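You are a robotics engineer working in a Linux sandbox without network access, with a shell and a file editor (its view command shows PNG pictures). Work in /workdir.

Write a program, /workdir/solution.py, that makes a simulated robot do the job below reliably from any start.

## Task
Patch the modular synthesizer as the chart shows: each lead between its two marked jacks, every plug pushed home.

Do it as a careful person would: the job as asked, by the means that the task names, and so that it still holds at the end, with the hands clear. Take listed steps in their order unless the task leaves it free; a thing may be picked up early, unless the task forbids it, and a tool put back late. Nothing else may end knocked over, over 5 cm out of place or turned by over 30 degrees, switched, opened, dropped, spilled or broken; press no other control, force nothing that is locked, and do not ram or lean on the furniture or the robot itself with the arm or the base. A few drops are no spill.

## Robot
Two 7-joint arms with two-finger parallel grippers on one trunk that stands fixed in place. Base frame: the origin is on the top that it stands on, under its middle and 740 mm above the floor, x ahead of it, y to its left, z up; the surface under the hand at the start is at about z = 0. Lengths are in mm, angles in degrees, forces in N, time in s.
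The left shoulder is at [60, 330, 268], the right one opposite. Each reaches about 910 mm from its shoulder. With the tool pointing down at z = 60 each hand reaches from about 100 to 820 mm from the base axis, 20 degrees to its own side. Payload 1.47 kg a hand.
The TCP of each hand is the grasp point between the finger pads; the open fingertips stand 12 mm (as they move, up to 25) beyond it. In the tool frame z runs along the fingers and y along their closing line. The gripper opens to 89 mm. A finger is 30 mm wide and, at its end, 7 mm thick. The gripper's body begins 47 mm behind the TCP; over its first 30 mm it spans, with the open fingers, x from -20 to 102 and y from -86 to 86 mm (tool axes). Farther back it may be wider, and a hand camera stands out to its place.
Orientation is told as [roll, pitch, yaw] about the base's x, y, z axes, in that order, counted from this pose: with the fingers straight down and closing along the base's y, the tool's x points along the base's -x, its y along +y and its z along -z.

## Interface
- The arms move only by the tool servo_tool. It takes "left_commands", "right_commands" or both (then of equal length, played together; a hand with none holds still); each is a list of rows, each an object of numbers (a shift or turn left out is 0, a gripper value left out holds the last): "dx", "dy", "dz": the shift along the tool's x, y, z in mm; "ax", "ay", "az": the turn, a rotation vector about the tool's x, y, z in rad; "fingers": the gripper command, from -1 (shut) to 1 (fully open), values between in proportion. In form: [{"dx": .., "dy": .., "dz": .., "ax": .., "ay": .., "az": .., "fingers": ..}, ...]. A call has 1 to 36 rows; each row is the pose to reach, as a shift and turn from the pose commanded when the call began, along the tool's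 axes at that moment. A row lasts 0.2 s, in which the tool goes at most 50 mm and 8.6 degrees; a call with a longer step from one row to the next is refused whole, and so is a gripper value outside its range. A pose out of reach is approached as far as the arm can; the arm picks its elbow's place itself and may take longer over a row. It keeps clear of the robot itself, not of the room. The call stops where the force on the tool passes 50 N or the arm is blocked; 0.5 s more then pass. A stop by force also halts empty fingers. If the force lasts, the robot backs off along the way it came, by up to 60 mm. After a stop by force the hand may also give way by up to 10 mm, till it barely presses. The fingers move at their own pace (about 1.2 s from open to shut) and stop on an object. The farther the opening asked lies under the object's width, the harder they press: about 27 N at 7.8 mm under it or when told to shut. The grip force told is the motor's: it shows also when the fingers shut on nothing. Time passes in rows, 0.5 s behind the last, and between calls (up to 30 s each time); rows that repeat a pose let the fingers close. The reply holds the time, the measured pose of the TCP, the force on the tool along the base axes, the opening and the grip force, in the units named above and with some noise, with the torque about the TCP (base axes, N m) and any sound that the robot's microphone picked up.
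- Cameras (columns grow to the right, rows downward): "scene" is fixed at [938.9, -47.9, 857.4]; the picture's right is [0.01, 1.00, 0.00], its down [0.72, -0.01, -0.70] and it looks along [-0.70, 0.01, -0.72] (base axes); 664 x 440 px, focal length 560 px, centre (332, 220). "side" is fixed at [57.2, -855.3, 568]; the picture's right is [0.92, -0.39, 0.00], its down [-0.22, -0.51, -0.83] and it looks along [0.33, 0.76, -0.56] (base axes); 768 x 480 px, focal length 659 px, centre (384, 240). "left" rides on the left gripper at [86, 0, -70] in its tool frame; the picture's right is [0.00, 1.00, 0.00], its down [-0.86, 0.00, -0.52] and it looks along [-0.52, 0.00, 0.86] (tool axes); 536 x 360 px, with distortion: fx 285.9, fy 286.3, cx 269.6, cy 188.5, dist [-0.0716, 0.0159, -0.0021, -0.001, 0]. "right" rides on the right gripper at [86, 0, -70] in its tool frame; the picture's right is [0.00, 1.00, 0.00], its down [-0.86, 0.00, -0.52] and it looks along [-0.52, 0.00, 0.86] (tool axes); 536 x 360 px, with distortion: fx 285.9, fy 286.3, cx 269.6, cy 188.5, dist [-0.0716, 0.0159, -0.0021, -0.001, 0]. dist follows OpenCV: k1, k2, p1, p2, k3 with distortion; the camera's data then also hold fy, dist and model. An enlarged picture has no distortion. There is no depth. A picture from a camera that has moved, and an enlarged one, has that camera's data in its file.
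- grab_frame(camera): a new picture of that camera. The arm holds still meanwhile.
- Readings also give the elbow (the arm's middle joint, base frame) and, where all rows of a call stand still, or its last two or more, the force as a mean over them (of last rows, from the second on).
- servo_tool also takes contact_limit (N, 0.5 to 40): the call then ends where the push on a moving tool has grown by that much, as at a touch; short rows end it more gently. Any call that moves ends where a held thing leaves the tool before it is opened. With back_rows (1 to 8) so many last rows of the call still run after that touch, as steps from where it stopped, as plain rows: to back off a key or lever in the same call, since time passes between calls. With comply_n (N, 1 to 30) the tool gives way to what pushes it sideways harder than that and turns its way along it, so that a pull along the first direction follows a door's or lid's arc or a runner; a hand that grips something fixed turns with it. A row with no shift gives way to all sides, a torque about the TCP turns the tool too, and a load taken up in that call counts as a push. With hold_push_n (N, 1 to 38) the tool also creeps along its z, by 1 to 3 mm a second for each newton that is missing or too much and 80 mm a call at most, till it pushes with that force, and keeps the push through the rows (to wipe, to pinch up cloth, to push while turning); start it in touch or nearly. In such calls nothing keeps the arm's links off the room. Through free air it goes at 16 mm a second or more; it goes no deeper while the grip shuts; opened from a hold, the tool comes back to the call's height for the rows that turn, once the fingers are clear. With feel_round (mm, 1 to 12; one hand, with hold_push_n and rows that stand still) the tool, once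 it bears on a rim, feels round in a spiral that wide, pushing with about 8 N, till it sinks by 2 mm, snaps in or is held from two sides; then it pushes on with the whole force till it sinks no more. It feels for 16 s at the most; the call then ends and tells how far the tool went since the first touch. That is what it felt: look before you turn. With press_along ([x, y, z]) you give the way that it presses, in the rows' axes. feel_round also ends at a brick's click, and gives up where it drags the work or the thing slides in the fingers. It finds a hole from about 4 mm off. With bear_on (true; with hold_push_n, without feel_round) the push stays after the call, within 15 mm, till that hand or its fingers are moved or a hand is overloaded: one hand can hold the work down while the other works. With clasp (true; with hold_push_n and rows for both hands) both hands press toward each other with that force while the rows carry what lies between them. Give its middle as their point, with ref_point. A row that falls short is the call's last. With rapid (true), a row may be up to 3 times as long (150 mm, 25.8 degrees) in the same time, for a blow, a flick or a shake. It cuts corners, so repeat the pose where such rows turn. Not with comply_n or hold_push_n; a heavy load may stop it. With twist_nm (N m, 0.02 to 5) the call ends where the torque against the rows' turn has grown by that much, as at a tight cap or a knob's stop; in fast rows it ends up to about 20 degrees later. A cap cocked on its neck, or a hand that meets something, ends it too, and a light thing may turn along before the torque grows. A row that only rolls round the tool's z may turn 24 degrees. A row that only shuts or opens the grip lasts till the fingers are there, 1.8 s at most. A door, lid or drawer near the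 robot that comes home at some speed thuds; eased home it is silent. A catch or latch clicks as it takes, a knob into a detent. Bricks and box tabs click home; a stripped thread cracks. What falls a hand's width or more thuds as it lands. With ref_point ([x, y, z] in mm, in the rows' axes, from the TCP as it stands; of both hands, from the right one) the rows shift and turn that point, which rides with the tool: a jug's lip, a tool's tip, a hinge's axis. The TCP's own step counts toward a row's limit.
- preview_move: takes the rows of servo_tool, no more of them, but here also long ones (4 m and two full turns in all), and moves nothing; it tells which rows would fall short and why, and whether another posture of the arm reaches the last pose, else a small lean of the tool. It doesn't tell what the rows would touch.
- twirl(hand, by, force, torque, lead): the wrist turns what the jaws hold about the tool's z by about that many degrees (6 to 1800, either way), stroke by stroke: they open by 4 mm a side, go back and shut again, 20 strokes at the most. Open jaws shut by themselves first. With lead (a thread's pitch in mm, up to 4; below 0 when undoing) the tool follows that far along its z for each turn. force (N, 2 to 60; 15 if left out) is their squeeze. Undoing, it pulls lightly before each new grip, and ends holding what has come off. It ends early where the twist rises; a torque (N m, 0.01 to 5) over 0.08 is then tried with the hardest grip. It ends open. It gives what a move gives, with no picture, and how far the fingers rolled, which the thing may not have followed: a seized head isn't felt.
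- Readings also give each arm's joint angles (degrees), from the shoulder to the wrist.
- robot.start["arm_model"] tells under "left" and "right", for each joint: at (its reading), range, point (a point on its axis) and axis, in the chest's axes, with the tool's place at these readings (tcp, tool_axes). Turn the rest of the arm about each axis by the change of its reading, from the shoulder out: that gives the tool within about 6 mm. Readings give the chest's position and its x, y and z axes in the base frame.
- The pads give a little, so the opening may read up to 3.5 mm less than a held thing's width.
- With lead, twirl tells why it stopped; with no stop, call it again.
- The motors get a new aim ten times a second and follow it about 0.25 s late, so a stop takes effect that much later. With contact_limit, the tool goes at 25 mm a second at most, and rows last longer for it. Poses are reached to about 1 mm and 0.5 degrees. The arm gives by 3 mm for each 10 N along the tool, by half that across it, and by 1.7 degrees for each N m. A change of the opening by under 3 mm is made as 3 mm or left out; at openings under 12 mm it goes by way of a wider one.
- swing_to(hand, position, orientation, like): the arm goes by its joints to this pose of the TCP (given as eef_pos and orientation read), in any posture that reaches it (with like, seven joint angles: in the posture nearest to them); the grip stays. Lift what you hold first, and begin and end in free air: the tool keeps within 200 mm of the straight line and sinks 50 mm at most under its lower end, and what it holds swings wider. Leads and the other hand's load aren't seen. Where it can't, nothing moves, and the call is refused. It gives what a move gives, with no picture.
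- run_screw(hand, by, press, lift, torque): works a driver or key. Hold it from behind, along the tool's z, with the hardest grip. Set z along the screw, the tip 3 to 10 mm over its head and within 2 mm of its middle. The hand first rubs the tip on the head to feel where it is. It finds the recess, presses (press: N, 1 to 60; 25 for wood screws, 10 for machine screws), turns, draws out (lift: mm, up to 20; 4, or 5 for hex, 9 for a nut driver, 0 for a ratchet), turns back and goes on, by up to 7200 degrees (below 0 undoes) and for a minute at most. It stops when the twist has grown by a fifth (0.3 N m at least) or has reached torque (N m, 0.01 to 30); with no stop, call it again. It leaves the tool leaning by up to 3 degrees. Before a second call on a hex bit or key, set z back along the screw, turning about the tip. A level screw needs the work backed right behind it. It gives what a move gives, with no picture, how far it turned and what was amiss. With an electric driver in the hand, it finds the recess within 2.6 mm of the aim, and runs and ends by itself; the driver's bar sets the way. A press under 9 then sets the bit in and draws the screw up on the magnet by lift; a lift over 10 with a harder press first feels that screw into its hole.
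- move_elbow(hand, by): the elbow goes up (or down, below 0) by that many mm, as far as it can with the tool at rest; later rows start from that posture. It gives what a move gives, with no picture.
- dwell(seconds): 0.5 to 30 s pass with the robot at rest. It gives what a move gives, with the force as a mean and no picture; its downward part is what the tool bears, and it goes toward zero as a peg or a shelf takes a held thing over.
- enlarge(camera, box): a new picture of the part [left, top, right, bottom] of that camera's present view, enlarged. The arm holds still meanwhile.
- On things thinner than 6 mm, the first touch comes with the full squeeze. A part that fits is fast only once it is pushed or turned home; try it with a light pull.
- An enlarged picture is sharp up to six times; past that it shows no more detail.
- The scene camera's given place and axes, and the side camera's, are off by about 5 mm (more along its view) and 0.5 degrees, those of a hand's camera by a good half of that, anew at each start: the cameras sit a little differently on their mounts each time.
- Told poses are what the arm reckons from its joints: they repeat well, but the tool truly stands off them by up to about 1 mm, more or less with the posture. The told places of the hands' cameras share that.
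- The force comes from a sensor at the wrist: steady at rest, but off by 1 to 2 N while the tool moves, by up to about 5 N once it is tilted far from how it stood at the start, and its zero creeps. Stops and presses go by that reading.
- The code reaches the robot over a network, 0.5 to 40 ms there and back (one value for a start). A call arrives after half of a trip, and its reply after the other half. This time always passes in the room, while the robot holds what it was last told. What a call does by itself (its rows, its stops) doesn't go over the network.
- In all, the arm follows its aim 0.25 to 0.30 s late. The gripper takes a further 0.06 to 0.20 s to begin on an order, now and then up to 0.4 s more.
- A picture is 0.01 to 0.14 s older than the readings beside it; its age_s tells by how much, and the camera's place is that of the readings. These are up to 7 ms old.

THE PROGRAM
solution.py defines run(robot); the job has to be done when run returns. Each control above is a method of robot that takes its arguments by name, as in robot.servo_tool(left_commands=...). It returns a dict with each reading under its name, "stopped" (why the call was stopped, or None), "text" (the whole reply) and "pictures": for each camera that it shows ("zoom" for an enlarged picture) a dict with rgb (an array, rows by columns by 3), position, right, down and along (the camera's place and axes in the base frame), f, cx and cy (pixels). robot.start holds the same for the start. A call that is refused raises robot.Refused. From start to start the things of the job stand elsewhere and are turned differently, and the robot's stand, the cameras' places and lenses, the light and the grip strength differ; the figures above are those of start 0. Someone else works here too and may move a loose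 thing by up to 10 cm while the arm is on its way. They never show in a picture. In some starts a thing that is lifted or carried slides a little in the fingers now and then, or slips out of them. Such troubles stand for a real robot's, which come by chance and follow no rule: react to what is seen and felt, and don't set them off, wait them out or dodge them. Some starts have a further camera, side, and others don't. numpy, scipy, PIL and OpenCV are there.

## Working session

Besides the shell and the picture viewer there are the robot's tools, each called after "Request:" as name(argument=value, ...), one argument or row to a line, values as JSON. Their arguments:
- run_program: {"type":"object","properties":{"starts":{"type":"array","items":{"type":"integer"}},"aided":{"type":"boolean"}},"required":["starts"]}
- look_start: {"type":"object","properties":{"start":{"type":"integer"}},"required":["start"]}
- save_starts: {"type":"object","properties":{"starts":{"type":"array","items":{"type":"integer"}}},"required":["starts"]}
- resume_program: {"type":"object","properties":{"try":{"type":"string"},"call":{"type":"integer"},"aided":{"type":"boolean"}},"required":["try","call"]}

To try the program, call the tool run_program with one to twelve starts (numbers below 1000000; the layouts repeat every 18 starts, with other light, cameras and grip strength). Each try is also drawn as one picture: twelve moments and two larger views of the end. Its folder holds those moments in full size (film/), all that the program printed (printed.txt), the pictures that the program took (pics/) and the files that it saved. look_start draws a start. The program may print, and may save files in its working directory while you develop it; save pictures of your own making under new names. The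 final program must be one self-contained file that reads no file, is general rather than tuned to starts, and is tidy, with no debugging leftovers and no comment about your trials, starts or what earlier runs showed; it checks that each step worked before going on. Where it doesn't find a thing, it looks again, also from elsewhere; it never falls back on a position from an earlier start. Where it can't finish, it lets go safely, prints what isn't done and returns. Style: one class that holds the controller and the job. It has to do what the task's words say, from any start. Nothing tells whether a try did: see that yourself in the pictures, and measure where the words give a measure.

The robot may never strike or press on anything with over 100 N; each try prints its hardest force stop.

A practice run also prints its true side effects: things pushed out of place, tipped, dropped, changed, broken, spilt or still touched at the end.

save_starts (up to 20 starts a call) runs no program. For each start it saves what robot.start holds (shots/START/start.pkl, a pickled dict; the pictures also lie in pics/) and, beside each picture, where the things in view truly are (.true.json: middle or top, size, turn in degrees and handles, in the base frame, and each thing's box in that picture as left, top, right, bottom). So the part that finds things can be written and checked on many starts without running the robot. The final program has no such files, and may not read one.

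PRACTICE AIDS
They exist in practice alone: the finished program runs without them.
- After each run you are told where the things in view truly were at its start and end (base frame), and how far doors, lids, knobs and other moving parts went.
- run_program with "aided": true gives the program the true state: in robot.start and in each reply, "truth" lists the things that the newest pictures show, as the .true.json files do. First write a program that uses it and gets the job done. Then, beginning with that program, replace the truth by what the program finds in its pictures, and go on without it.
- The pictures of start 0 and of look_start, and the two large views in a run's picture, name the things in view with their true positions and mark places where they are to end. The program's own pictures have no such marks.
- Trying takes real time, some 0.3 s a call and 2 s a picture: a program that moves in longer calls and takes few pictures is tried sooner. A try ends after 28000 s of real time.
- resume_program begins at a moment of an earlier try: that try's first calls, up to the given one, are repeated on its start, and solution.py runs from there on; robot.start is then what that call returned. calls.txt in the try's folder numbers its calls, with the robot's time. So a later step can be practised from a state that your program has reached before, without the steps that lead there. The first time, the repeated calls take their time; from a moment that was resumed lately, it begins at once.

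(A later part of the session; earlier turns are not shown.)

```bash
cd /workdir; sed -n 1,420p solution.py
```

```text
"""Patch a modular synthesizer as its chart shows.

Both hand cameras are calibrated on the panel's jacks and the chart is read by colour.  Each plug
is then found in 3D, taken with a slanted hand, turned upright, measured in the fingers and pushed
home.  Lengths are in mm and forces in N; angles are in degrees unless they are joint angles.
"""
import itertools
from types import SimpleNamespace as Record

import cv2
import numpy as np
from scipy.ndimage import distance_transform_edt, gaussian_filter1d, label, map_coordinates, maximum_filter
from scipy.optimize import least_squares
from scipy.spatial import cKDTree
from scipy.spatial.transform import Rotation

HANDS = ("left", "right")
SIDE = {"left": 1, "right": -1}
COLOURS = ("red", "blue", "yellow", "green")
UP = np.array([0.0, 0.0, 1.0])
TOOL_DOWN = np.diag([-1.0, 1.0, -1.0])

# The hand camera in the tool frame: its place, and its right, down and viewing axes as rows.
LENS = np.array([86.0, 0.0, -70.0])
LENS_AXES = np.array([[0.0, 1.0, 0.0], [-0.8557, 0.0, -0.5175], [-0.5175, 0.0, 0.8557]])

# The synthesizer, from the middle of its panel: x toward the knobs, y toward the LFO.
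JACKS = {
    "LFO SINE": (-13, 168), "OSC RAMP": (-13, 104), "FILTER CUTOFF": (-13, 20),
    "ENV OUT": (-13, -64), "AMP LEVEL": (-13, -148), "LFO SQUARE": (-58, 168),
    "OSC PULSE": (-58, 104), "FILTER IN": (-58, 46), "FILTER OUT": (-58, -6),
    "ENV GATE": (-58, -64), "AMP IN": (-58, -122), "AMP OUT": (-58, -174),
}
LAYOUT = np.array([[x, y, 0.0] for x, y in JACKS.values()])
KNOBS = np.array([[62.0, y, 0.0] for y in (168, 104, 20, -64, -148)])
CASE = np.array([93.0, 217.5])
PANEL_HEIGHT = 52.0
WASHER = 10.25
NUT = 1.5

# The chart, from the middle of its lower edge: across (to the left) and up its leaning face.
CHART_LEAN = 29.0
CHART_SIZE = np.array([425.0, 305.0])
CHART_MARKS = np.c_[0.98 * LAYOUT[:, 1], 206.0 + LAYOUT[:, 0]]
CHART_KEYS = np.array([[177.0, height] for height in (91, 68, 45, 22)])

# A plug, by distance from its tip: its collar, its coloured barrel and that one's middle, its end.
COLLAR, BARREL, MIDDLE, TAIL = 30.0, 38.0, 53.0, 80.0
RADIUS = 7.7

# A cord's length, and how much of it stands out straight when it is held.
CORD, STIFF = 390.0, 60.0

# The depth at which a jack's spring resists most.
SPRING = 20.0

# A plug counts as home below the first of these heights; a cord in the line of sight cannot feign one below the second.
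FLUSH, SLIGHT = 0.6, 4.0

# Spots (distance from the tip, radius there, offset across) that show the plug's colour, and that do not.
PLUG_INSIDE = [(s, RADIUS, y) for s in (41, 47, 53, 59, 65) for y in (-5, 0, 5)] + [(71, 6, 0), (77, 4, 0), (84, 2, 0)]
PLUG_OUTSIDE = ([(s, 0, y) for s in (42, 53, 64) for y in (-10.5, 10.5)] + [(78, 0, -8), (78, 0, 8)]
                + [(34, RADIUS, y) for y in (-4, 0, 4)] + [(24, 3, 0), (16, 3, 0)])

# The plug's edges.  Pieces of its outline: distance and radius at both ends, number of spots.
# Hoops round it: distance, radius, number of spots, and whether it is lighter toward the tip.
PLUG_OUTLINE = ((0.4, 1.85, 1.9, 2.95, 2), (3, 3.15, 6, 3.15, 2), (10, 3.15, 27, 3.15, 4), (32, 7.8, 37, 7.8, 3),
                (39, 7.95, 66, 7.95, 6), (68.6, 7.47, 73.4, 4.8, 7), (74.6, 4.4, 79.4, 3.65, 3))
PLUG_HOOPS = ((7.1, 3.2, 7, 1), (8.7, 3.2, 7, -1), (BARREL, 7.95, 15, 0))
PLUG_EDGES = np.array(
    [(s, radius, (r1 - r0) / (s1 - s0), side, 0, 0) for s0, r0, s1, r1, count in PLUG_OUTLINE
     for s, radius in np.linspace((s0, r0), (s1, r1), count) for side in (-1, 1)]
    + [(s, radius, 0, 0, angle, sign) for s, radius, count, sign in PLUG_HOOPS
       for angle in np.linspace(-1.1, 1.1, count)])

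# Camera stations of the left hand, from the panel's middle: lens, target and spin about the vertical.
PANEL_STATIONS = (
    ((-70, -20, 320), (280, 0, 130), 15), ((-150, -30, 260), (10, 0, 0), 25),
    ((-130, -110, 250), (-20, 30, 0), 50), ((-60, -60, 270), (-35, 60, 0), 90),
    ((0, 70, 310), (-40, 110, 0), 120), ((20, -50, 280), (-50, -20, 0), 150),
    ((-60, 80, 380), (280, 30, 130), 30), ((-110, 60, 300), (-10, 70, 0), 60),
    ((-40, -100, 380), (280, -30, 130), 10), ((-60, -120, 320), (-20, -60, 0), 70),
)
TABLE_STATIONS = (
    ((-85, 60, 440), (-80, 100, 0), 40), ((40, 50, 440), (-35, 140, 0), 140),
    ((20, 140, 440), (-50, 330, 0), 145), ((40, 200, 440), (50, 410, 0), 95),
    ((-60, 360, 440), (40, 450, 0), 115), ((-90, 230, 440), (0, 150, 0), 100),
)
OTHER_STATIONS = (
    ((-120, 0, 400), (-180, 0, 0), 70), ((0, -40, 480), (-140, 60, 0), 150),
    ((90, 100, 480), (110, 100, 0), 90), ((120, 330, 460), (120, 330, 0), 130),
    ((0, 470, 460), (-60, 520, 0), 150), ((-110, 150, 480), (-150, 230, 0), 120),
)
CHECK_STATIONS = (
    ((60, 380, 300), (-25, 90, 0), -105), ((-90, 360, 320), (-25, 90, 0), -75),
    ((-220, 0, 300), (-25, 90, 0), 25), ((-30, -160, 340), (-25, 90, 0), 90),
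)

# The slants of the fingers to a plug with which it can be put into a jack, and those with which it can
# only be laid elsewhere; below 0 the camera is on the cord's side.  A grip on the shaft also has its offset
# from the barrel's middle.
SLANTS = (36, 45, 54, 62)
STEEP_SLANTS = (75, 90, 110, -65, -90, -110)
CORD_SLANTS = (50, 70, 90, 110, 130, -50, -70, -90, -110)
SHAFT_GRIPS = ((50, -43), (70, -43), (90, -43), (110, -41), (130, -33))

# The fingers' opening for a barrel and for a shaft, and the heights at which a plug waits and skims.
OPENING, NARROW = 26.0, 14.0
HOVER, SKIM = 45.0, 6.0

# To either side: how far out a plug may be laid, and from where on the arms keep above the rest of the bench.
TABLE_REACH, BENCH = 500.0, 700.0

# The most grips for one push, ways into a jack for one hold, and rounds of both hands.
GRIPS, ATTEMPTS, ROUNDS = 3, 4, 8

# How a plug may come to a jack: it goes down at a distance and bearing (from the hand's side), skims
# over the panel to some way beyond the jack, and comes back.
ENTRIES = np.array([(0, 0, 0)] + list(itertools.product((45, 85, 125), (0, 45, -45, 90, -90, 180), (0, 30))), float)

# Posture: preferred joint angles, their weights, and the margin kept from the joints' ends.
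EASY = np.radians([40.0, 0.0, 0.0, 120.0, 0.0, 80.0, 0.0])
EASY_WEIGHT = np.array([0.3, 0.7, 1.0, 0.5, 0.5, 0.5, 0.0])
JOINT_MARGIN = np.radians([20.0, 20.0, 20.0, 16.0, 20.0, 20.0, 18.0])


class Patcher:
    """The robot's controller and the patching job."""

    def __init__(self, robot):
        self.robot = robot
        self.state = robot.start
        self.random = np.random.default_rng(0)
        self.arm = {hand: self.arm_model(hand) for hand in HANDS}
        self.aim = {hand: self.pose(hand) for hand in HANDS}
        self.mount = {hand: np.zeros(6) for hand in HANDS}
        self.grey = {hand: np.median(self.chroma(robot.start["pictures"][hand]["rgb"]), (1, 2), keepdims=True)
                     for hand in HANDS}
        self.calibrated = set()
        self.panel = {}
        self.chart = None
        self.patch = {}
        self.seated = {}
        self.proud = {}
        self.worth_a_push = set()
        self.loose = []
        self.tried = []
        self.relaid = []
        self.entered = {jack: [] for jack in JACKS}
        self.cords = {}
        self.held = {hand: None for hand in HANDS}
        self.snapped = False
        self.stops = 0
        self.wriggles = 0

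    # ---------------------------------------------------------------- geometry

    @staticmethod
    def unit(vector):
        return vector / (np.linalg.norm(vector, axis=-1, keepdims=True) + 1e-12)

    @staticmethod
    def turn(axis, degrees):
        return Rotation.from_euler(axis, degrees, degrees=True).as_matrix()

    @staticmethod
    def heading(degrees):
        angle = np.radians(degrees)
        return np.stack([np.cos(angle), np.sin(angle), np.zeros_like(angle)], -1)

    @staticmethod
    def angle(first, second):
        return np.degrees(np.arccos(np.clip(np.sum(first * second, -1), -1, 1)))

    @staticmethod
    def rod_distance(points, starts, ends):
        """Distances of points (n, 3) to line segments (k, 3), as an array (n, k)."""
        spans = ends - starts
        length = np.sum(spans * spans, 1) + 1e-9
        along = points @ spans.T - np.sum(starts * spans, 1)
        part = np.clip(along / length, 0, 1)
        square = np.sum(points * points, 1)[:, None] - 2 * points @ starts.T + np.sum(starts * starts, 1)
        return np.sqrt(np.maximum(square - part * (2 * along - part * length), 0))

    def on_panel(self, local, hand=None):
        """Panel points in the base frame, as one arm reckons it or as both do on average."""
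        panel = self.panel[hand] if hand else np.mean(list(self.panel.values()), 0)
        return panel[:3] + np.asarray(local, float) @ self.turn("z", panel[3]).T

    def to_panel(self, points):
        panel = np.mean(list(self.panel.values()), 0)
        return (points - panel[:3]) @ self.turn("z", panel[3])

    def mouth(self, jack, hand=None):
        return self.on_panel([*JACKS[jack], NUT], hand)

    def floor(self, hand):
        return self.panel[hand][2] - PANEL_HEIGHT if hand in self.panel else 0.0

    # ---------------------------------------------------------------- kinematics

    def arm_model(self, hand):
        model = self.state["arm_model"][hand]
        chest = np.array(self.state["chest position"])
        axes = self.unit(np.array(model["axis"]))
        return Record(at=np.radians(model["at"]), limits=np.radians(model["range"]), axes=axes,
                      points=np.array(model["point"]) + chest, tcp=np.array(model["tcp"]) + chest,
                      tool=Rotation.from_matrix(np.array(model["tool_axes"]).T).as_matrix(),
                      cross=np.array([np.cross(np.eye(3), axis) for axis in axes]))

    def chain(self, hand, joints):
        """TCP, tool axes, joint places and joint axes for a batch of postures."""
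        arm = self.arm[hand]
        change = np.atleast_2d(joints) - arm.at
        sin, cos = np.sin(change)[..., None, None], np.cos(change)[..., None, None]
        frame = np.tile(np.eye(3), (len(change), 1, 1))
        shift = np.zeros((len(change), 3))
        places, axes = [], []
        for i, cross in enumerate(arm.cross):
            places.append(frame @ arm.points[i] + shift)
            axes.append(frame @ arm.axes[i])
            frame = frame @ (np.eye(3) + sin[:, i] * cross + (1 - cos[:, i]) * (cross @ cross))
            shift = places[-1] - frame @ arm.points[i]
        return frame @ arm.tcp + shift, frame @ arm.tool, np.stack(places, 1), np.stack(axes, 1)

    def excess(self, hand, joints):
        """How far the joints stand inside the margin at their ends (signed)."""
        limits = self.arm[hand].limits
        return joints - np.clip(joints, limits[:, 0] + JOINT_MARGIN, limits[:, 1] - JOINT_MARGIN)

    def strain(self, hand, joints):
        return (np.sum((EASY_WEIGHT * (joints - EASY)) ** 2, -1) + 1.5 * np.exp(-5 * joints[..., 5] ** 2)
                + np.sum((8 * self.excess(hand, joints)) ** 2, -1))

    def solve(self, hand, place, axes, joints, ease=True, steps=25):
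        """Inverse kinematics for a batch; axes may be None.  Gives the joints and which are exact."""
        joints = np.array(np.atleast_2d(joints), float)
        limits = self.arm[hand].limits + np.radians([4, -4])
        for step in range(steps + 1):
            tcp, tool, places, pivots = self.chain(hand, joints)
            error = (place - tcp) / 300
            jacobian = np.cross(pivots, tcp[:, None] - places) / 300
            if axes is not None:
                rest = axes @ tool.transpose(0, 2, 1)
                spin = (rest - rest.transpose(0, 2, 1))[:, [2, 0, 1], [1, 2, 0]] / 2
                size = np.arctan2(np.linalg.norm(spin, axis=1), (np.trace(rest, axis1=1, axis2=2) - 1) / 2)
                error = np.c_[error, self.unit(spin) * size[:, None]]
                jacobian = np.concatenate([jacobian, pivots], 2)
            if step == steps:
                return joints, np.linalg.norm(error, axis=1) < 0.006
            excess = self.excess(hand, joints)
            pull = 1e-4 * ease * EASY_WEIGHT ** 2
            wall = 3e-3 * (excess != 0)
            damping = 1e-4 + 0.01 * np.sum(error * error, 1, keepdims=True)
            normal = jacobian @ jacobian.transpose(0, 2, 1) + (pull + wall + damping)[:, None] * np.eye(7)
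            slope = (jacobian @ error[..., None])[..., 0] - pull * (joints - EASY) - wall * excess
            move = np.linalg.solve(normal, slope[..., None])[..., 0]
            move /= np.maximum(1, np.abs(move).max(1, keepdims=True) / 0.5)
            joints = np.clip(joints + move, limits[:, 0], limits[:, 1])

    def postures(self, hand, poses):
        """The distinct easy postures for each pose, as (index of the pose, joints)."""
        if not poses:
            return np.zeros(0, int), np.zeros((0, 7))
        seeds = np.radians([[40, 0, 0, 130, roll, 70, spin] for roll in (-70, 0, 70) for spin in (-130, 0, 130)])
        owner = np.repeat(np.arange(len(poses)), len(seeds))
        place, axes = (np.array(part)[owner] for part in zip(*poses))
        joints = np.tile(seeds, (len(poses), 1))
        reach = place - 200 * axes[:, :, 2] - self.arm[hand].points[0]
        joints[:, 0] = np.arctan2(reach[:, 1], reach[:, 0]) * self.arm[hand].axes[0, 2]
        joints, exact = self.solve(hand, place, axes, joints)
        strain = self.strain(hand, joints)
        kept = []
        for i in sorted(np.flatnonzero(exact & (strain < 7)), key=lambda i: (owner[i], strain[i])):
            twins = [k for k in kept[-len(seeds):] if owner[k] == owner[i]]
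            if all(np.abs(joints[k] - joints[i]).max() > 0.7 for k in twins):
                kept.append(i)
        return owner[kept], joints[kept]

    # ---------------------------------------------------------------- clearance

    @staticmethod
    def hand_balls(width):
        """The gripper as balls (x, y, z, radius with its margin) in the tool frame."""
        y = width / 2
        paired = [(x, y + 3.5, z, 3) for x in (-12.5, 12.5) for z in (22, 11, 0, -11)]
        paired += [(0, y + 3.5, 22, 3), (0, y + 7, 9, 8), (0, y + 7, -7, 8), (0, y + 11, -22, 15),
                   (0, 22, -38, 17), (0, y + 28, -35, 12), (0, y + 43, -46, 13), (0, 52, -62, 13),
                   (-13, 40, -58, 15), (13, 40, -58, 15), (0, 28, -72, 29), (0, 23, -102, 34),
                   (0, 17, -135, 40), (-48, 9, -88, 14), (-48, 9, -112, 14)]
        single = [(0, 0, -68, 30), (92, 0, -82, 24), (72, 0, -97, 13), (55, 0, -108, 13),
                  (0, 0, -172, 54), (0, 0, -208, 54), (0, 0, -243, 58)]
        paired = np.array(paired, float)
        return np.r_[paired, paired * [1, -1, 1, 1], single]

    def tool_balls(self, width, plug=None):
        balls = self.hand_balls(width)
        if plug is None:
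            return balls
        spots = ((3, 5), (17, 5), (37, 9), (52, 9), (66, 9), (82, 6))
        return np.r_[balls, [[*(plug.tip - s * plug.axis), radius] for s, radius in spots]]

    def body(self, hand, joints, balls):
        """Centres (postures, balls, 3) and radii of the tool's balls followed by the arm's."""
        tcp, tool, places, _ = self.chain(hand, joints)
        centres = tcp[:, None] + balls[:, :3] @ tool.transpose(0, 2, 1)
        elbow, wrist = places[:, 3], places[:, 5]
        arm = [wrist + (elbow - wrist) * part for part in (0, 0.2, 0.4, 0.6, 0.8, 1)]
        radii = np.r_[balls[:, 3], 65, 60, 60, 65, 70, 75]
        return np.concatenate([centres, np.stack(arm, 1)], 1), radii, places

    def obstacles(self, hand, spare=None):
        """Boxes, rods and cords that this hand has to keep clear of, but for one spared plug or jack."""
        boxes, rods = [], [([0, 0, 0], [0, 0, 1200], 25), ([0, 0, 0], [0, 0, 45], 55)]
        for arm in self.arm.values():
            foot = arm.points[0] * [1, 1, 0]
            rods.append((foot, arm.points[0], 69))
        other = HANDS[hand == "left"]
        tcp, tool, places, _ = (part[0] for part in self.chain(other, self.joints(other)))
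        wrist = tcp - 243 * tool[:, 2]
        rods += [(places[1], places[3], 100), (places[3], places[5], 75), (places[5], wrist, 70),
                 (wrist, tcp - 30 * tool[:, 2], 85), (wrist, tcp + tool @ LENS, 45)]
        if self.panel:
            own = hand if hand in self.panel else None
            frame = self.on_panel(np.eye(3), own) - self.on_panel(np.zeros(3), own)
            boxes.append((self.on_panel([0, 0, -50], own), frame, np.r_[CASE, 50]))
            boxes += [(self.on_panel([0, end * (CASE[1] - 6), -46], own), frame, np.r_[CASE[0], 6, 50])
                      for end in (-1, 1)]
            boxes += [(self.on_panel([100, end * (BENCH + 300), 0], own), frame, np.array([400, 300, 320]))
                      for end in (-1, 1)]
            rods += [(knob, knob + 14 * UP, 14) for knob in self.on_panel(KNOBS, own)]
            rods += [(self.mouth(jack, own), self.mouth(jack, own) + 48 * UP, 10)
                     for jack in self.seated if jack != spare]
        if self.chart is not None:
            frame = self.chart_frame(self.chart)
            middle = self.on_chart(self.chart, [0, CHART_SIZE[1] / 2]) + 60 * frame[2]
            boxes.append((middle, frame, np.r_[CHART_SIZE / 2 + 10, 70]))
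        rods += [(plug.tip - 25 * plug.axis, plug.tip - 70 * plug.axis, 8)
                 for plug in self.loose if plug is not spare]
        starts, ends, radii = (np.array(part, float) for part in zip(*rods))
        cords = []
        for colour, points in self.cords.items():
            if isinstance(spare, Record) and spare.colour == colour:
                points = points[self.beside(points, spare) > 12]
            cords.append(points)
        return Record(boxes=boxes, starts=starts, ends=ends, radii=radii, floor=self.floor(hand),
                      cords=self.cloud(cords))

    @staticmethod
    def cloud(parts):
        return cKDTree(np.concatenate([np.full((1, 3), -1000.0), *parts]))

    def room(self, points, world):
        """Signed distance from points to the nearest obstacle."""
        flat = points.reshape(-1, 3)
        distance = (self.rod_distance(flat, world.starts, world.ends) - world.radii).min(1)
        distance = np.minimum(distance, flat[:, 2] - world.floor)
        for middle, frame, half in world.boxes:
            beyond = np.abs((flat - middle) @ frame.T) - half
            outside = np.linalg.norm(np.maximum(beyond, 0), axis=1)
            distance = np.minimum(distance, outside + np.minimum(beyond.max(1), 0))
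        return distance.reshape(points.shape[:-1])

    @staticmethod
    def cord_press(centres, radii, world):
        """How deep balls press into the cords that were seen."""
        return np.maximum(radii + 4 - world.cords.query(centres, distance_upper_bound=80)[0], 0)

    def snag(self, hand, joints, held):
        """For each posture, by how much a held plug's cord would be pulled taut or run through the hand."""
        tcp, tool = self.chain(hand, joints)[:2]
        tail = held.tip - (TAIL + np.clip(held.behind, 0, STIFF)) * held.axis
        anchor = np.einsum("nj,nji->ni", held.anchor - tcp, tool)
        parts = np.linspace(0.3, 0.9, 7)[:, None, None]
        cord = (1 - parts ** 2) * tail - 220 * parts * (1 - parts) * held.axis + parts ** 2 * anchor
        apart = self.rod_distance(cord.reshape(-1, 3), np.array([[0, 0, -45.0], [0, 0, -90]]),
                                  np.array([[0, 0, -243.0], [100, 0, -82]])).reshape(len(parts), len(tcp), -1)
        stretch = np.linalg.norm(anchor - tail + 40 * held.axis, axis=1) - (CORD - 130 - max(held.behind, 0))
        return np.maximum(48 - apart.min((0, 2)), 0) + held.tied * np.maximum(stretch, 0)

    @staticmethod
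    def arch(mouth, anchor):
        """Points all over the space that a cord may take up between a plug just put in and its anchor."""
        part = np.linspace(0, 1, 30)[:, None]
        rise = 660 * part * (1 - part) * UP
        line = mouth + 20 * UP + (anchor - mouth) * part ** 2 * (3 - 2 * part) + rise
        leans = np.array([[0, 0, 0], [1, 0, -0.3], [-1, 0, -0.3], [0, 1, -0.3], [0, -1, -0.3]])
        return np.concatenate([line + 0.3 * lean * rise[:, 2:] for lean in leans])

    def gaps(self, hand, joints, balls, world):
        """For each posture the gaps of all balls to hard things, and how deep they press into cords."""
        centres, radii, places = self.body(hand, joints, balls)
        gaps = self.room(centres, world) - radii
        tool = centres[:, :len(balls)]
        shoulder, span = places[:, 1:2], places[:, 3:4] - places[:, 1:2]
        part = np.clip(np.sum((tool - shoulder) * span, 2) / np.sum(span * span, 2), 0, 1)
        own = np.linalg.norm(tool - shoulder - part[..., None] * span, axis=2) - 63 - balls[:, 3]
        gaps[:, :len(balls)] = np.minimum(gaps[:, :len(balls)], own)
        return gaps, self.cord_press(centres, radii, world).max(1)

    # ---------------------------------------------------------------- motion

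    def call(self, control, **arguments):
        reply = getattr(self.robot, control)(**arguments)
        if "left_eef_pos" in reply:
            self.state = reply
        self.snapped |= "snap" in reply["text"]
        self.stops += bool(reply.get("stopped"))
        return reply

    def pose(self, hand):
        axes = Rotation.from_euler("xyz", self.state[hand + "_orientation"], degrees=True).as_matrix()
        return np.array(self.state[hand + "_eef_pos"], float), axes @ TOOL_DOWN

    def joints(self, hand):
        return np.radians(self.state[hand + "_joint angles"])

    def width(self, hand):
        return self.state[hand + "_grip_width"]
```

```bash
cd /workdir; sed -n 79,150p runs/039_start5010/trace.txt | cut -c1-220; ls runs/039_start5010
```

```text
[c423 584s p87] SEAT True ['AMP LEVEL nan', 'AMP LEVEL nan']
[c445 611s p93] SURVEY right y(281 -425 8) az210 el0 s0.97; y(305 -467 8) az210 el0 s0.96; g(99 -262 8) az219 el0 s0.98
[c446 611s p93] PLAN g(99 -262 8) az219 el0 s0.98 -> ENV OUT slant 54 behind 0 side [-0.1  0.1  1. ] J(82 -22 -31 161 -7 75 -157) cost -14.4 nos 0 7s
[c452 628s p94]  inspect g(99 -263 8) az219 el0 s0.77
[c455 632s p95]  inspect g(99 -263 8) az219 el0 s0.77
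[c456 634s p95]   touch lower take (147 -220 31) (-1 0 2)
[c460 639s p96]  measure True [38.5 -0.2 57.4] slant 53.5 s0.82 w 16.6 F (-1 -0 0)
[c472 657s p97]  measure True [38.8  0.8 57.8] slant 53.6 s0.86 w 16.6 F (-0 -0 0)
[c472 657s p97] CARRY 168 (75 -24 7 163 -60 63 -48) snag 0
[c475 662s p97] ENTER ENV OUT True tries 1 side 168 (-0 0 0 -0) cost 1.5
[c482 668s p97] SLIDE 33.0  snap 8.8/0 11.2/4 14.1/4 17.4/6 18.8/11 21.9/11 25.3/11 ['heard: snap'] 28.8/12
[c489 673s p97] BOTTOM 28.8/12 29.9/14 29.8/18 30.0/23 30.6/23 31.8/24 33.5/24 35.2/24 35.2/24
[c495 688s p98] SEAT True ['ENV OUT -0.1']
[c510 701s p104] SURVEY right y(305 -468 8) az211 el0 s0.97; y(280 -426 8) az210 el0 s0.95
[c511 701s p104] PLAN y(305 -468 8) az211 el0 s0.97 -> AMP IN slant 54 behind 0 side [0. 0. 1.] J(6 7 -11 134 -20 71 156) cost 5.5 nos 0 4s
[c515 714s p105]  inspect y(304 -467 8) az210 el-0 s0.84
[c518 717s p106]  inspect y(305 -467 8) az210 el-0 s0.86
[c520 719s p107]  inspect y(305 -467 8) az210 el-0 s0.87
[c523 723s p108]  measure True [39.1 -0.2 55.4] slant 54.8 s0.82 w 15.1 F (-1 0 0)
[c534 747s p109]  measure True [39.1  1.5 56.3] slant 54.5 s0.81 w 15.5 F (-0 -0 1)
[c534 747s p109] CARRY 132 (62 -11 22 150 -35 83 -33) snag 0
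[c537 752s p109] ENTER AMP IN True tries 1 side 132 (-0 0 0 -0) cost 0.2
[c544 757s p109] SLIDE 33.0  snap 8.8/2 10.6/5 15.0/4 17.4/9 18.9/15 22.9/12 26.8/12 ['heard: snap'] 29.2/14
[c547 760s p109] BOTTOM 29.2/14 29.2/21 29.3/25 29.3/27
[c552 766s p110] SEAT True ['AMP IN 0.1']
[c571 790s p116] SURVEY right y(522 -324 8) az329 el0 s0.91
[c572 790s p116] PLAN y(522 -324 8) az329 el0 s0.91 -> None slant 110 behind 0 side [-0.1 -0.1  1. ] J(-1 12 -3 124 18 60 14) cost -3.3 nos 0 5s
[c575 799s p117]  inspect y(521 -322 4) az330 el-9 s0.81
[c576 799s p117] PLAN y(521 -322 4) az330 el-9 s1.00 -> None slant 110 behind 0 side [ 0.1 -0.2  1. ] J(-4 21 -3 112 19 73 13) cost -4.4 nos 0 3s
[c586 817s p118]  inspect y(520 -322 3) az330 el-11 s0.82
[c589 820s p119]  inspect y(520 -321 2) az330 el-11 s0.75
[c591 823s p120]  inspect y(520 -321 2) az330 el-11 s0.68
[c594 827s p121]  measure True [43.2  1.  20.5] slant 101.4 s0.61 w 15.8 F (-1 -0 0)
[c594 827s p121] !! lay yellow 0
[c605 844s p122]  measure True [43.4  0.4 20.5] slant 102.1 s0.66 w 15.8 F (-1 -0 0)
[c605 844s p122] CARRY 0 (-9 -19 -6 162 11 44 51) snag 0
[c607 849s p122]   touch shift let_go (332 -371 34) (-1 -0 1)
[c628 882s p128] SURVEY right y(340 -438 8) az274 el0 s0.93
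[c629 882s p128] PLAN y(340 -438 8) az274 el0 s0.93 -> FILTER OUT slant 54 behind 0 side [0.1 0.  1. ] J(15 -12 -1 157 -42 57 128) cost -3.3 nos 0 6s
[c635 900s p129]  inspect y(339 -436 3) az274 el-9 s0.80
[c636 900s p129] PLAN y(339 -436 3) az274 el-9 s1.00 -> FILTER OUT slant 36 behind 0 side [ 0.  -0.2  1. ] J(20 -14 -2 161 -52 60 143) cost -8.4 nos 0 4s
[c640 906s p130]  inspect y(340 -437 3) az274 el-10 s0.84
[c643 910s p131]  inspect y(340 -436 3) az274 el-10 s0.87
[c645 912s p132]  inspect y(340 -436 3) az274 el-10 s0.88
[c648 916s p133]  measure True [24.2  0.8 67.9] slant 37.0 s0.82 w 15.5 F (-1 -0 0)
[c662 943s p134]  measure True [24.5  0.8 67.4] slant 37.7 s0.83 w 15.5 F (-1 -0 0)
[c662 943s p134] CARRY 324 (31 -19 -2 150 35 70 45) snag 19
[c665 947s p135]  measure True [24.3  0.8 67.2] slant 37.8 s0.82 w 15.5 F (-1 -0 0)
[c667 951s p135] ENTER FILTER OUT True tries 1 side 324 (-26 -36 0 0) cost 2.6
[c683 963s p135] SLIDE 33.0  snap 8.2/2 9.7/7 11.4/13 14.4/14 14.9/21 16.6/24 18.1/26 18.8/27 19.3/29 19.8/30 21.7/27 22.9/28 23.6/30 25.3/30 26.5/28 27.8/29 ['heard: snap'] 29.0/30
[c686 965s p135] BOTTOM 29.0/30 29.9/32 30.0/37 30.0/40
[c690 971s p135]   touch shift back_out (279 -82 114) (-4 2 0)
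[c691 972s p135]   touch shift back_out (276 -78 113) (-3 -0 3)
[c693 974s p136]   touch shift back_out (277 -80 116) (-2 0 -2)
[c694 975s p136]   touch shift back_out (277 -78 114) (-2 0 2)
[c696 976s p137]   touch shift back_out (276 -78 117) (-1 0 -2)
[c697 977s p137]   touch shift back_out (277 -78 114) (-2 0 2)
[c697 977s p137] SEAT True ['FILTER OUT nan', 'FILTER OUT 0.1']
[c699 979s p137]   touch leg travel (278 -76 118) (-3 -0 -2)
[c700 980s p137]   travel failed (340 -468 383) (-36 -14 -10 109 24 110 -131) at (278 -78 115) (30 -3 -1 144 38 63 38)
[c700 980s p137] !! wriggle
[c704 986s p137]   touch wriggle wriggle (261 -94 108) (-2 -4 0)
[c705 987s p137]   touch shift wriggle (262 -96 112) (-3 -2 -2)
[c706 988s p137]   touch shift wriggle (262 -95 111) (-3 -3 1)
[c707 989s p137]   touch shift wriggle (262 -94 113) (-4 -3 1)
[c708 990s p137]   touch shift wriggle (262 -95 111) (-3 -3 -2)
[c721 1015s p137]   REFUSED swing_to it found no way there; nothing moved
[c736 1039s p142] CHECK left ['OSC RAMP 0.1', 'FILTER IN nan', 'LFO SINE 0.1', 'FILTER CUTOFF 0.1', 'FILTER IN 0.1']
[c756 1067s p149] CHECK right ['FILTER OUT -0.1', 'AMP IN nan', 'ENV OUT nan', 'AMP LEVEL -0.5', 'ENV OUT 0.5', 'AMP IN -0.7']
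calls.txt
film
film.png
log.pkl
pics
printed.txt
solution.py
trace.txt
```

```bash
cd /workdir; cat src/60_act.py 2>/dev/null || ls src
```

```text
    # ---------------------------------------------------------------- taking and plugging

    def blind(self, grasp):
        """A cord is taken where it was mapped, and a plug that stands in a jack where that jack is."""
        return grasp.held.behind > 0 or self.standing(grasp.plug) in self.proud

    def approach(self, hand, grasp):
        """Hover over a plug and look at it closely, planning anew if it lies otherwise.  Gives the grasp or None."""
        for _ in range(3):
            plug = grasp.plug
            if not self.travel(hand, grasp.joints, grasp.pose, plug):
                break
            if self.blind(grasp):
                return grasp
            seen = self.inspect(hand, plug, 8)
            if not seen:
                break
            agrees = np.linalg.norm(seen.tip - plug.tip) < 7 and self.angle(seen.axis, plug.axis) < 7
            plug.tip, plug.axis, plug.score = seen.tip, seen.axis, 1.0
            if agrees:
                return grasp
            grasp = self.plan(hand)
            if grasp is None:
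                return None
        self.tried.append((grasp.plug.tip, grasp.pose[0]))
        return None

    def lower(self, hand, grasp):
        """Lower the fingers round a plug, by sight if it shows between them.  True if they got there."""
        plug, blind, narrow = grasp.plug, self.blind(grasp), grasp.opening < OPENING
        for height, step in ((20, 5), (0, 3), (0, 2)):
            tip = plug.tip - 2.5 * narrow * grasp.side
            place, axes = grasp.goal if blind else self.tool_pose(grasp.held, tip, plug.axis, grasp.side)
            if np.linalg.norm(place - self.pose(hand)[0]) < 1.5:
                break
            if not self.follow(hand, [(place + height * grasp.side, axes)], limit=4, step=step):
                if np.linalg.norm(place - self.pose(hand)[0]) > (6 if blind or narrow else 4.5):
                    return False
                self.shift(hand, 0.5 * grasp.side)
                break
            plug = plug if blind or narrow else self.inspect(hand, plug, 4)
            if plug is None:
                return False
        return True

    def take(self, hand, grasp):
        """Take hold of a plug or its cord.  True if the fingers are shut on it."""
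        self.tried.append((grasp.plug.tip, grasp.pose[0]))
        self.grip(hand, grasp.opening)
        if self.lower(hand, grasp):
            self.grip(hand, 0)
            self.held[hand] = grasp.held
            if self.holding(hand) and self.width(hand) < (9.5 if grasp.held.behind > 0 else 2 * RADIUS + 2.5):
                self.loose = [other for other in self.loose if other is not grasp.plug]
                self.cords[grasp.plug.colour] = np.zeros((0, 3))
                return True
            self.grip(hand, grasp.opening)
        self.shift(hand, 60 * grasp.side, limit=8)
        self.release(hand)
        return False

    def holding(self, hand):
        """Whether the opening shows that the plug or cord is still between the fingers."""
        return (1 if self.held[hand].behind else 2 * RADIUS - 2.5) < self.width(hand) < OPENING - 3

    def release(self, hand):
        self.grip(hand, OPENING)
        self.held[hand] = None

    def let_go(self, hand):
        """Lower what the hand holds until it touches, open the fingers and draw back."""
        if 1 < self.width(hand) < OPENING - 3:
            self.shift(hand, -min(self.pose(hand)[0][2], 150) * UP, limit=4, step=3)
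            self.shift(hand, UP)
        self.release(hand)
        self.shift(hand, 60 * UP, limit=8)

    def measure(self, hand):
        """See how the plug sits in the fingers.  False if they have lost it."""
        held, (place, axes) = self.held[hand], self.pose(hand)
        guess = Record(colour=held.colour, tip=place + axes @ held.tip, axis=axes @ held.axis)
        if self.holding(hand) and not held.behind:
            if seen := self.inspect(hand, guess, 3) or self.inspect(hand, guess, 12):
                held.tip, held.axis = (seen.tip - place) @ axes, seen.axis @ axes
        return self.holding(hand)

    def carry(self, hand, find_ways):
        """Carry the held plug by the best of the ways found for it, anew if it shifts.  Gives that way or None."""
        held, failed = self.held[hand], []
        for _ in range(4):
            tip, axis, start = held.tip, held.axis, self.joints(hand)
            ranked = [way for _, way in self.rank(hand, start, held, find_ways())
                      if all(np.abs(way.joints - joints).max() > 0.3 for joints in failed)]
            for way in itertools.islice(self.feasible(hand, ranked), 3):
                arrived = self.travel(hand, way.joints, way.pose)
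                failed += [] if arrived else [way.joints]
                if arrived or np.abs(self.joints(hand) - start).max() > 0.02:
                    break
            else:
                return None
            if not self.measure(hand):
                return None
            if arrived and np.linalg.norm(held.tip - tip) < 5 and self.angle(held.axis, axis) < 4:
                return way
        return None

    def lay_down(self, hand):
        """Put the held plug down beside the case, or else as far toward there as it comes."""
        held = self.held[hand]
        self.relaid.append(held.colour)
        if self.holding(hand) and not self.carry(hand, lambda: self.layings(hand, held)) and self.holding(hand):
            place = self.pose(hand)[0]
            self.shift(hand, np.clip(190 - place[2], 0, 100) * UP, limit=4)
            way = (self.on_panel([-30, SIDE[hand] * 330, 0]) - place) * [1, 1, 0]
            self.shift(hand, way * min(1, 200 / np.linalg.norm(way)), limit=4)
        self.let_go(hand)

    def depth(self, hand, jack):
        """How deep the held plug's tip stands under the mouth of a jack."""
        place, axes = self.pose(hand)
        return self.mouth(jack, hand)[2] - (place + axes @ self.held[hand].tip)[2]

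    def enter(self, hand, jack, way):
        """Skim to the jack and find its hole with the plug's tip.  True if the tip is well inside."""
        mouth, side = self.mouth(jack, hand), way.side
        self.entered[jack].append(way)
        path = [self.tool_pose(self.held[hand], mouth + spot + SKIM * UP, -UP, side) for spot in way.path]
        if way.path.any() and not (self.follow(hand, path, limit=6) and self.measure(hand)):
            return False
        for out, over in ((0, 0), (2, 0), (-2, 0), (0, 2), (0, -2), (3, 2), (-3, -2), (3, -2), (-3, 2)):
            spot = mouth + out * side + over * np.cross(UP, side) + SKIM * UP
            if not self.follow(hand, [self.tool_pose(self.held[hand], spot, -UP, side)], limit=6):
                return False
            self.shift(hand, -(SKIM + 9) * UP, limit=5, step=1.2)
            if self.depth(hand, jack) > 4.5:
                return True
            self.shift(hand, 8 * UP)
            if not self.measure(hand):
                return False
        return False

    def slide(self, hand, jack, zero, goal, force):
        """Slide the plug in its jack toward a depth, in steps that give way sideways, up to a snap or a force.

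        True if it is blocked: past the jack's spring the load has grown again, though it is not home.
        """
        self.snapped, least, start = False, np.inf, self.depth(hand, jack)
        way, firm = np.sign(goal - start), 24 * (start > SPRING)
        for _ in range(24):
            load, depth = self.force(hand) - zero, self.depth(hand, jack)
            least = min(least, load[2]) if depth > SPRING + 1.5 else least
            blocked = not self.snapped and depth > SPRING + 4.5 and load[2] > max(least + 6, firm)
            if blocked or self.snapped or way * load[2] > force or way * (goal - depth) < 0 or not self.holding(hand):
                break
            step = np.clip((force + 4 - way * load[2]) / 6, 1, 3.5)
            if not self.shift(hand, 0.12 * load * [1, 1, 0] - way * step * UP, step=4) and self.state["stopped"]:
                break
        return blocked

    def bottom(self, hand, jack, zero):
        """Push a plug that is all but home until it bears on the end of its jack, or the fingers slide on it."""
        enough = np.clip((self.force(hand) - zero)[2] + 7, 25, 38)
        for _ in range(10):
            load = self.force(hand) - zero
            if load[2] > enough or self.depth(hand, jack) > COLLAR + 4:
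                break
            self.shift(hand, 0.12 * load * [1, 1, 0] - 1.5 * UP, step=4)

    def relax(self, hand, zero):
        """Give way until the tool bears no load."""
        self.shift(hand, 0.3 * (self.force(hand) - zero))

    def regrip(self, hand, jack, zero):
        """Take a new grip higher up on the barrel, down which the fingers have slid."""
        self.relax(hand, zero)
        self.grip(hand, 2 * RADIUS + 5)
        self.shift(hand, max(self.depth(hand, jack) - SPRING, 0) * UP, limit=8)
        self.grip(hand, 0)

    def press(self, hand, jack, zero, latched=False):
        """Push the plug home, with new grips if the fingers slide.  True if it snaps in or is latched already."""
        for _ in range(0 if latched else GRIPS):
            blocked = self.slide(hand, jack, zero, COLLAR + 3, 32)
            latched = self.snapped
            if latched:
                break
            self.regrip(hand, jack, zero)
            if blocked:
                break
        if latched:
            self.bottom(hand, jack, zero)
            self.relax(hand, zero)
        return latched

    def withdraw(self, hand, jack, zero):
        """Pull the plug out of its jack and lift it high, so that cords slip off.  False if it stays or is lost."""
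        if self.depth(hand, jack) > 0:
            self.slide(hand, jack, zero, 0, 40)
            self.relax(hand, zero)
        if self.holding(hand):
            self.shift(hand, 130 * UP, limit=6)
        if self.depth(hand, jack) > -2:
            self.grip(hand, OPENING)
        return self.measure(hand)

    def back_out(self, hand, way, side):
        """Draw the open hand some way from a plug, turning it more upright where the arm has no room for that."""
        place, axes = self.aim[hand]
        upright = Rotation.from_rotvec(np.radians(15) * np.cross(side, UP)).as_matrix() @ axes
        if not self.shift(hand, way, limit=5) and not self.state["stopped"]:
            self.follow(hand, [(place + way, upright)], limit=5)
        if self.state["stopped"]:
            self.shift(hand, -10 * self.unit(way), limit=5)

    def leave(self, hand, jack, side):
        """Let go of a plug that has snapped in, look at it and rise out of its lead's loop.  True if it is home."""
        held, rises = self.held[hand], []
        self.release(hand)
        self.cords[held.colour] = self.arch(self.mouth(jack) + 30 * UP, held.anchor)
        self.seated[jack] = held.colour
        self.back_out(hand, 25 * side + 22 * UP, side)
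        for way in (45 * side + 20 * UP, 10 * side + 20 * UP):
            self.back_out(hand, way, side)
            rises.append(self.rise(hand, jack))
            if rises[-1] < FLUSH:
                break
        if held.tied:
            self.back_out(hand, (self.mouth(jack)[2] + CORD / 2 + TAIL - self.pose(hand)[0][2]) * UP, side)
        self.conclude(jack, rises)
        return jack in self.seated

    def insert(self, hand, jack):
        """Put the held plug into a jack, by other ways while a cord gets under it.  Gives the way or None."""
        held = self.held[hand]
        for _ in range(ATTEMPTS):
            way = self.carry(hand, lambda: self.insertions(hand, held, jack, self.obstacles(hand)))
            if not way:
                break
            zero = self.force(hand)
            if self.enter(hand, jack, way) and self.press(hand, jack, zero):
                return way
            if not self.withdraw(hand, jack, zero):
                break
        return None

    def handle(self, hand, grasp):
        """Take a plug and put it into its jack, or lay it where that can be done.  True if that worked.

        A plug that stands proud is by turns pushed again and pulled out to be put in anew.  The push comes first
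        only if it was seen home before, since otherwise a cord is likely to lie under it.
        """
        standing, zero = self.standing(grasp.plug), self.force(hand)
        if not self.take(hand, grasp):
            return False
        if standing:
            latched = self.proud.pop(standing, np.inf) < 2
            push = standing in self.worth_a_push
            self.worth_a_push ^= {standing}
            if push and self.press(hand, standing, zero, latched):
                return self.leave(hand, standing, self.unit(grasp.side * [1, 1, 0]))
            holding = self.withdraw(hand, standing, zero)
        else:
            self.shift(hand, 60 * UP, limit=10)
            holding = self.measure(hand)
        if way := holding and grasp.jack and self.insert(hand, grasp.jack):
            return self.leave(hand, grasp.jack, way.side)
        self.lay_down(hand)
        return grasp.jack is None

    # ---------------------------------------------------------------- the job

    def work(self, hand, stations):
        """Let one hand plug in what it can."""
        failures = 0
        for _ in range(16):
            grasp = failures < 4 and self.missing() and self.survey(hand, stations) and self.plan(hand)
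            if not grasp:
                break
            grasp = self.approach(hand, grasp)
            failures = 0 if grasp and self.handle(hand, grasp) else failures + 1

    def missing(self):
        return [jack for colour in self.patch for jack in self.open_jacks(colour)]

    def take_turns(self, stations):
        """Each hand works while the other waits, then both check.  True if all plugs are home and untouched since."""
        for hand in HANDS[::-1]:
            if hand not in self.calibrated:
                if self.calibrate(hand):
                    self.calibrated.add(hand)
                self.park(hand)
        hands = [hand for hand in HANDS if hand in self.calibrated]
        for hand in hands:
            self.work(hand, stations)
            self.park(hand)
        stops = self.stops
        for hand in hands:
            self.check(hand)
            self.park(hand)
        return bool(self.patch) and not self.missing() and self.stops == stops

    def stand_back(self):
        """Put down whatever is held and raise both hands."""
        for hand in HANDS:
            if self.held[hand]:
                self.let_go(hand)
            self.park(hand)

    def job(self):
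        """Patch in rounds, the later ones with further views of the table, and tell what is not done."""
        for hand in HANDS:
            self.grip(hand, OPENING)
        self.park("left")
        for count in range(ROUNDS):
            try:
                if self.take_turns(TABLE_STATIONS + (OTHER_STATIONS[count % 2::2] if count else ())):
                    break
            except self.robot.Refused as refusal:
                print("A call was refused:", refusal)
                self.stand_back()
        if not self.patch:
            print("Not done: the synthesizer or its chart was not found.")
        elif self.missing():
            print("Not done: no plug is home in", ", ".join(self.missing()))
```

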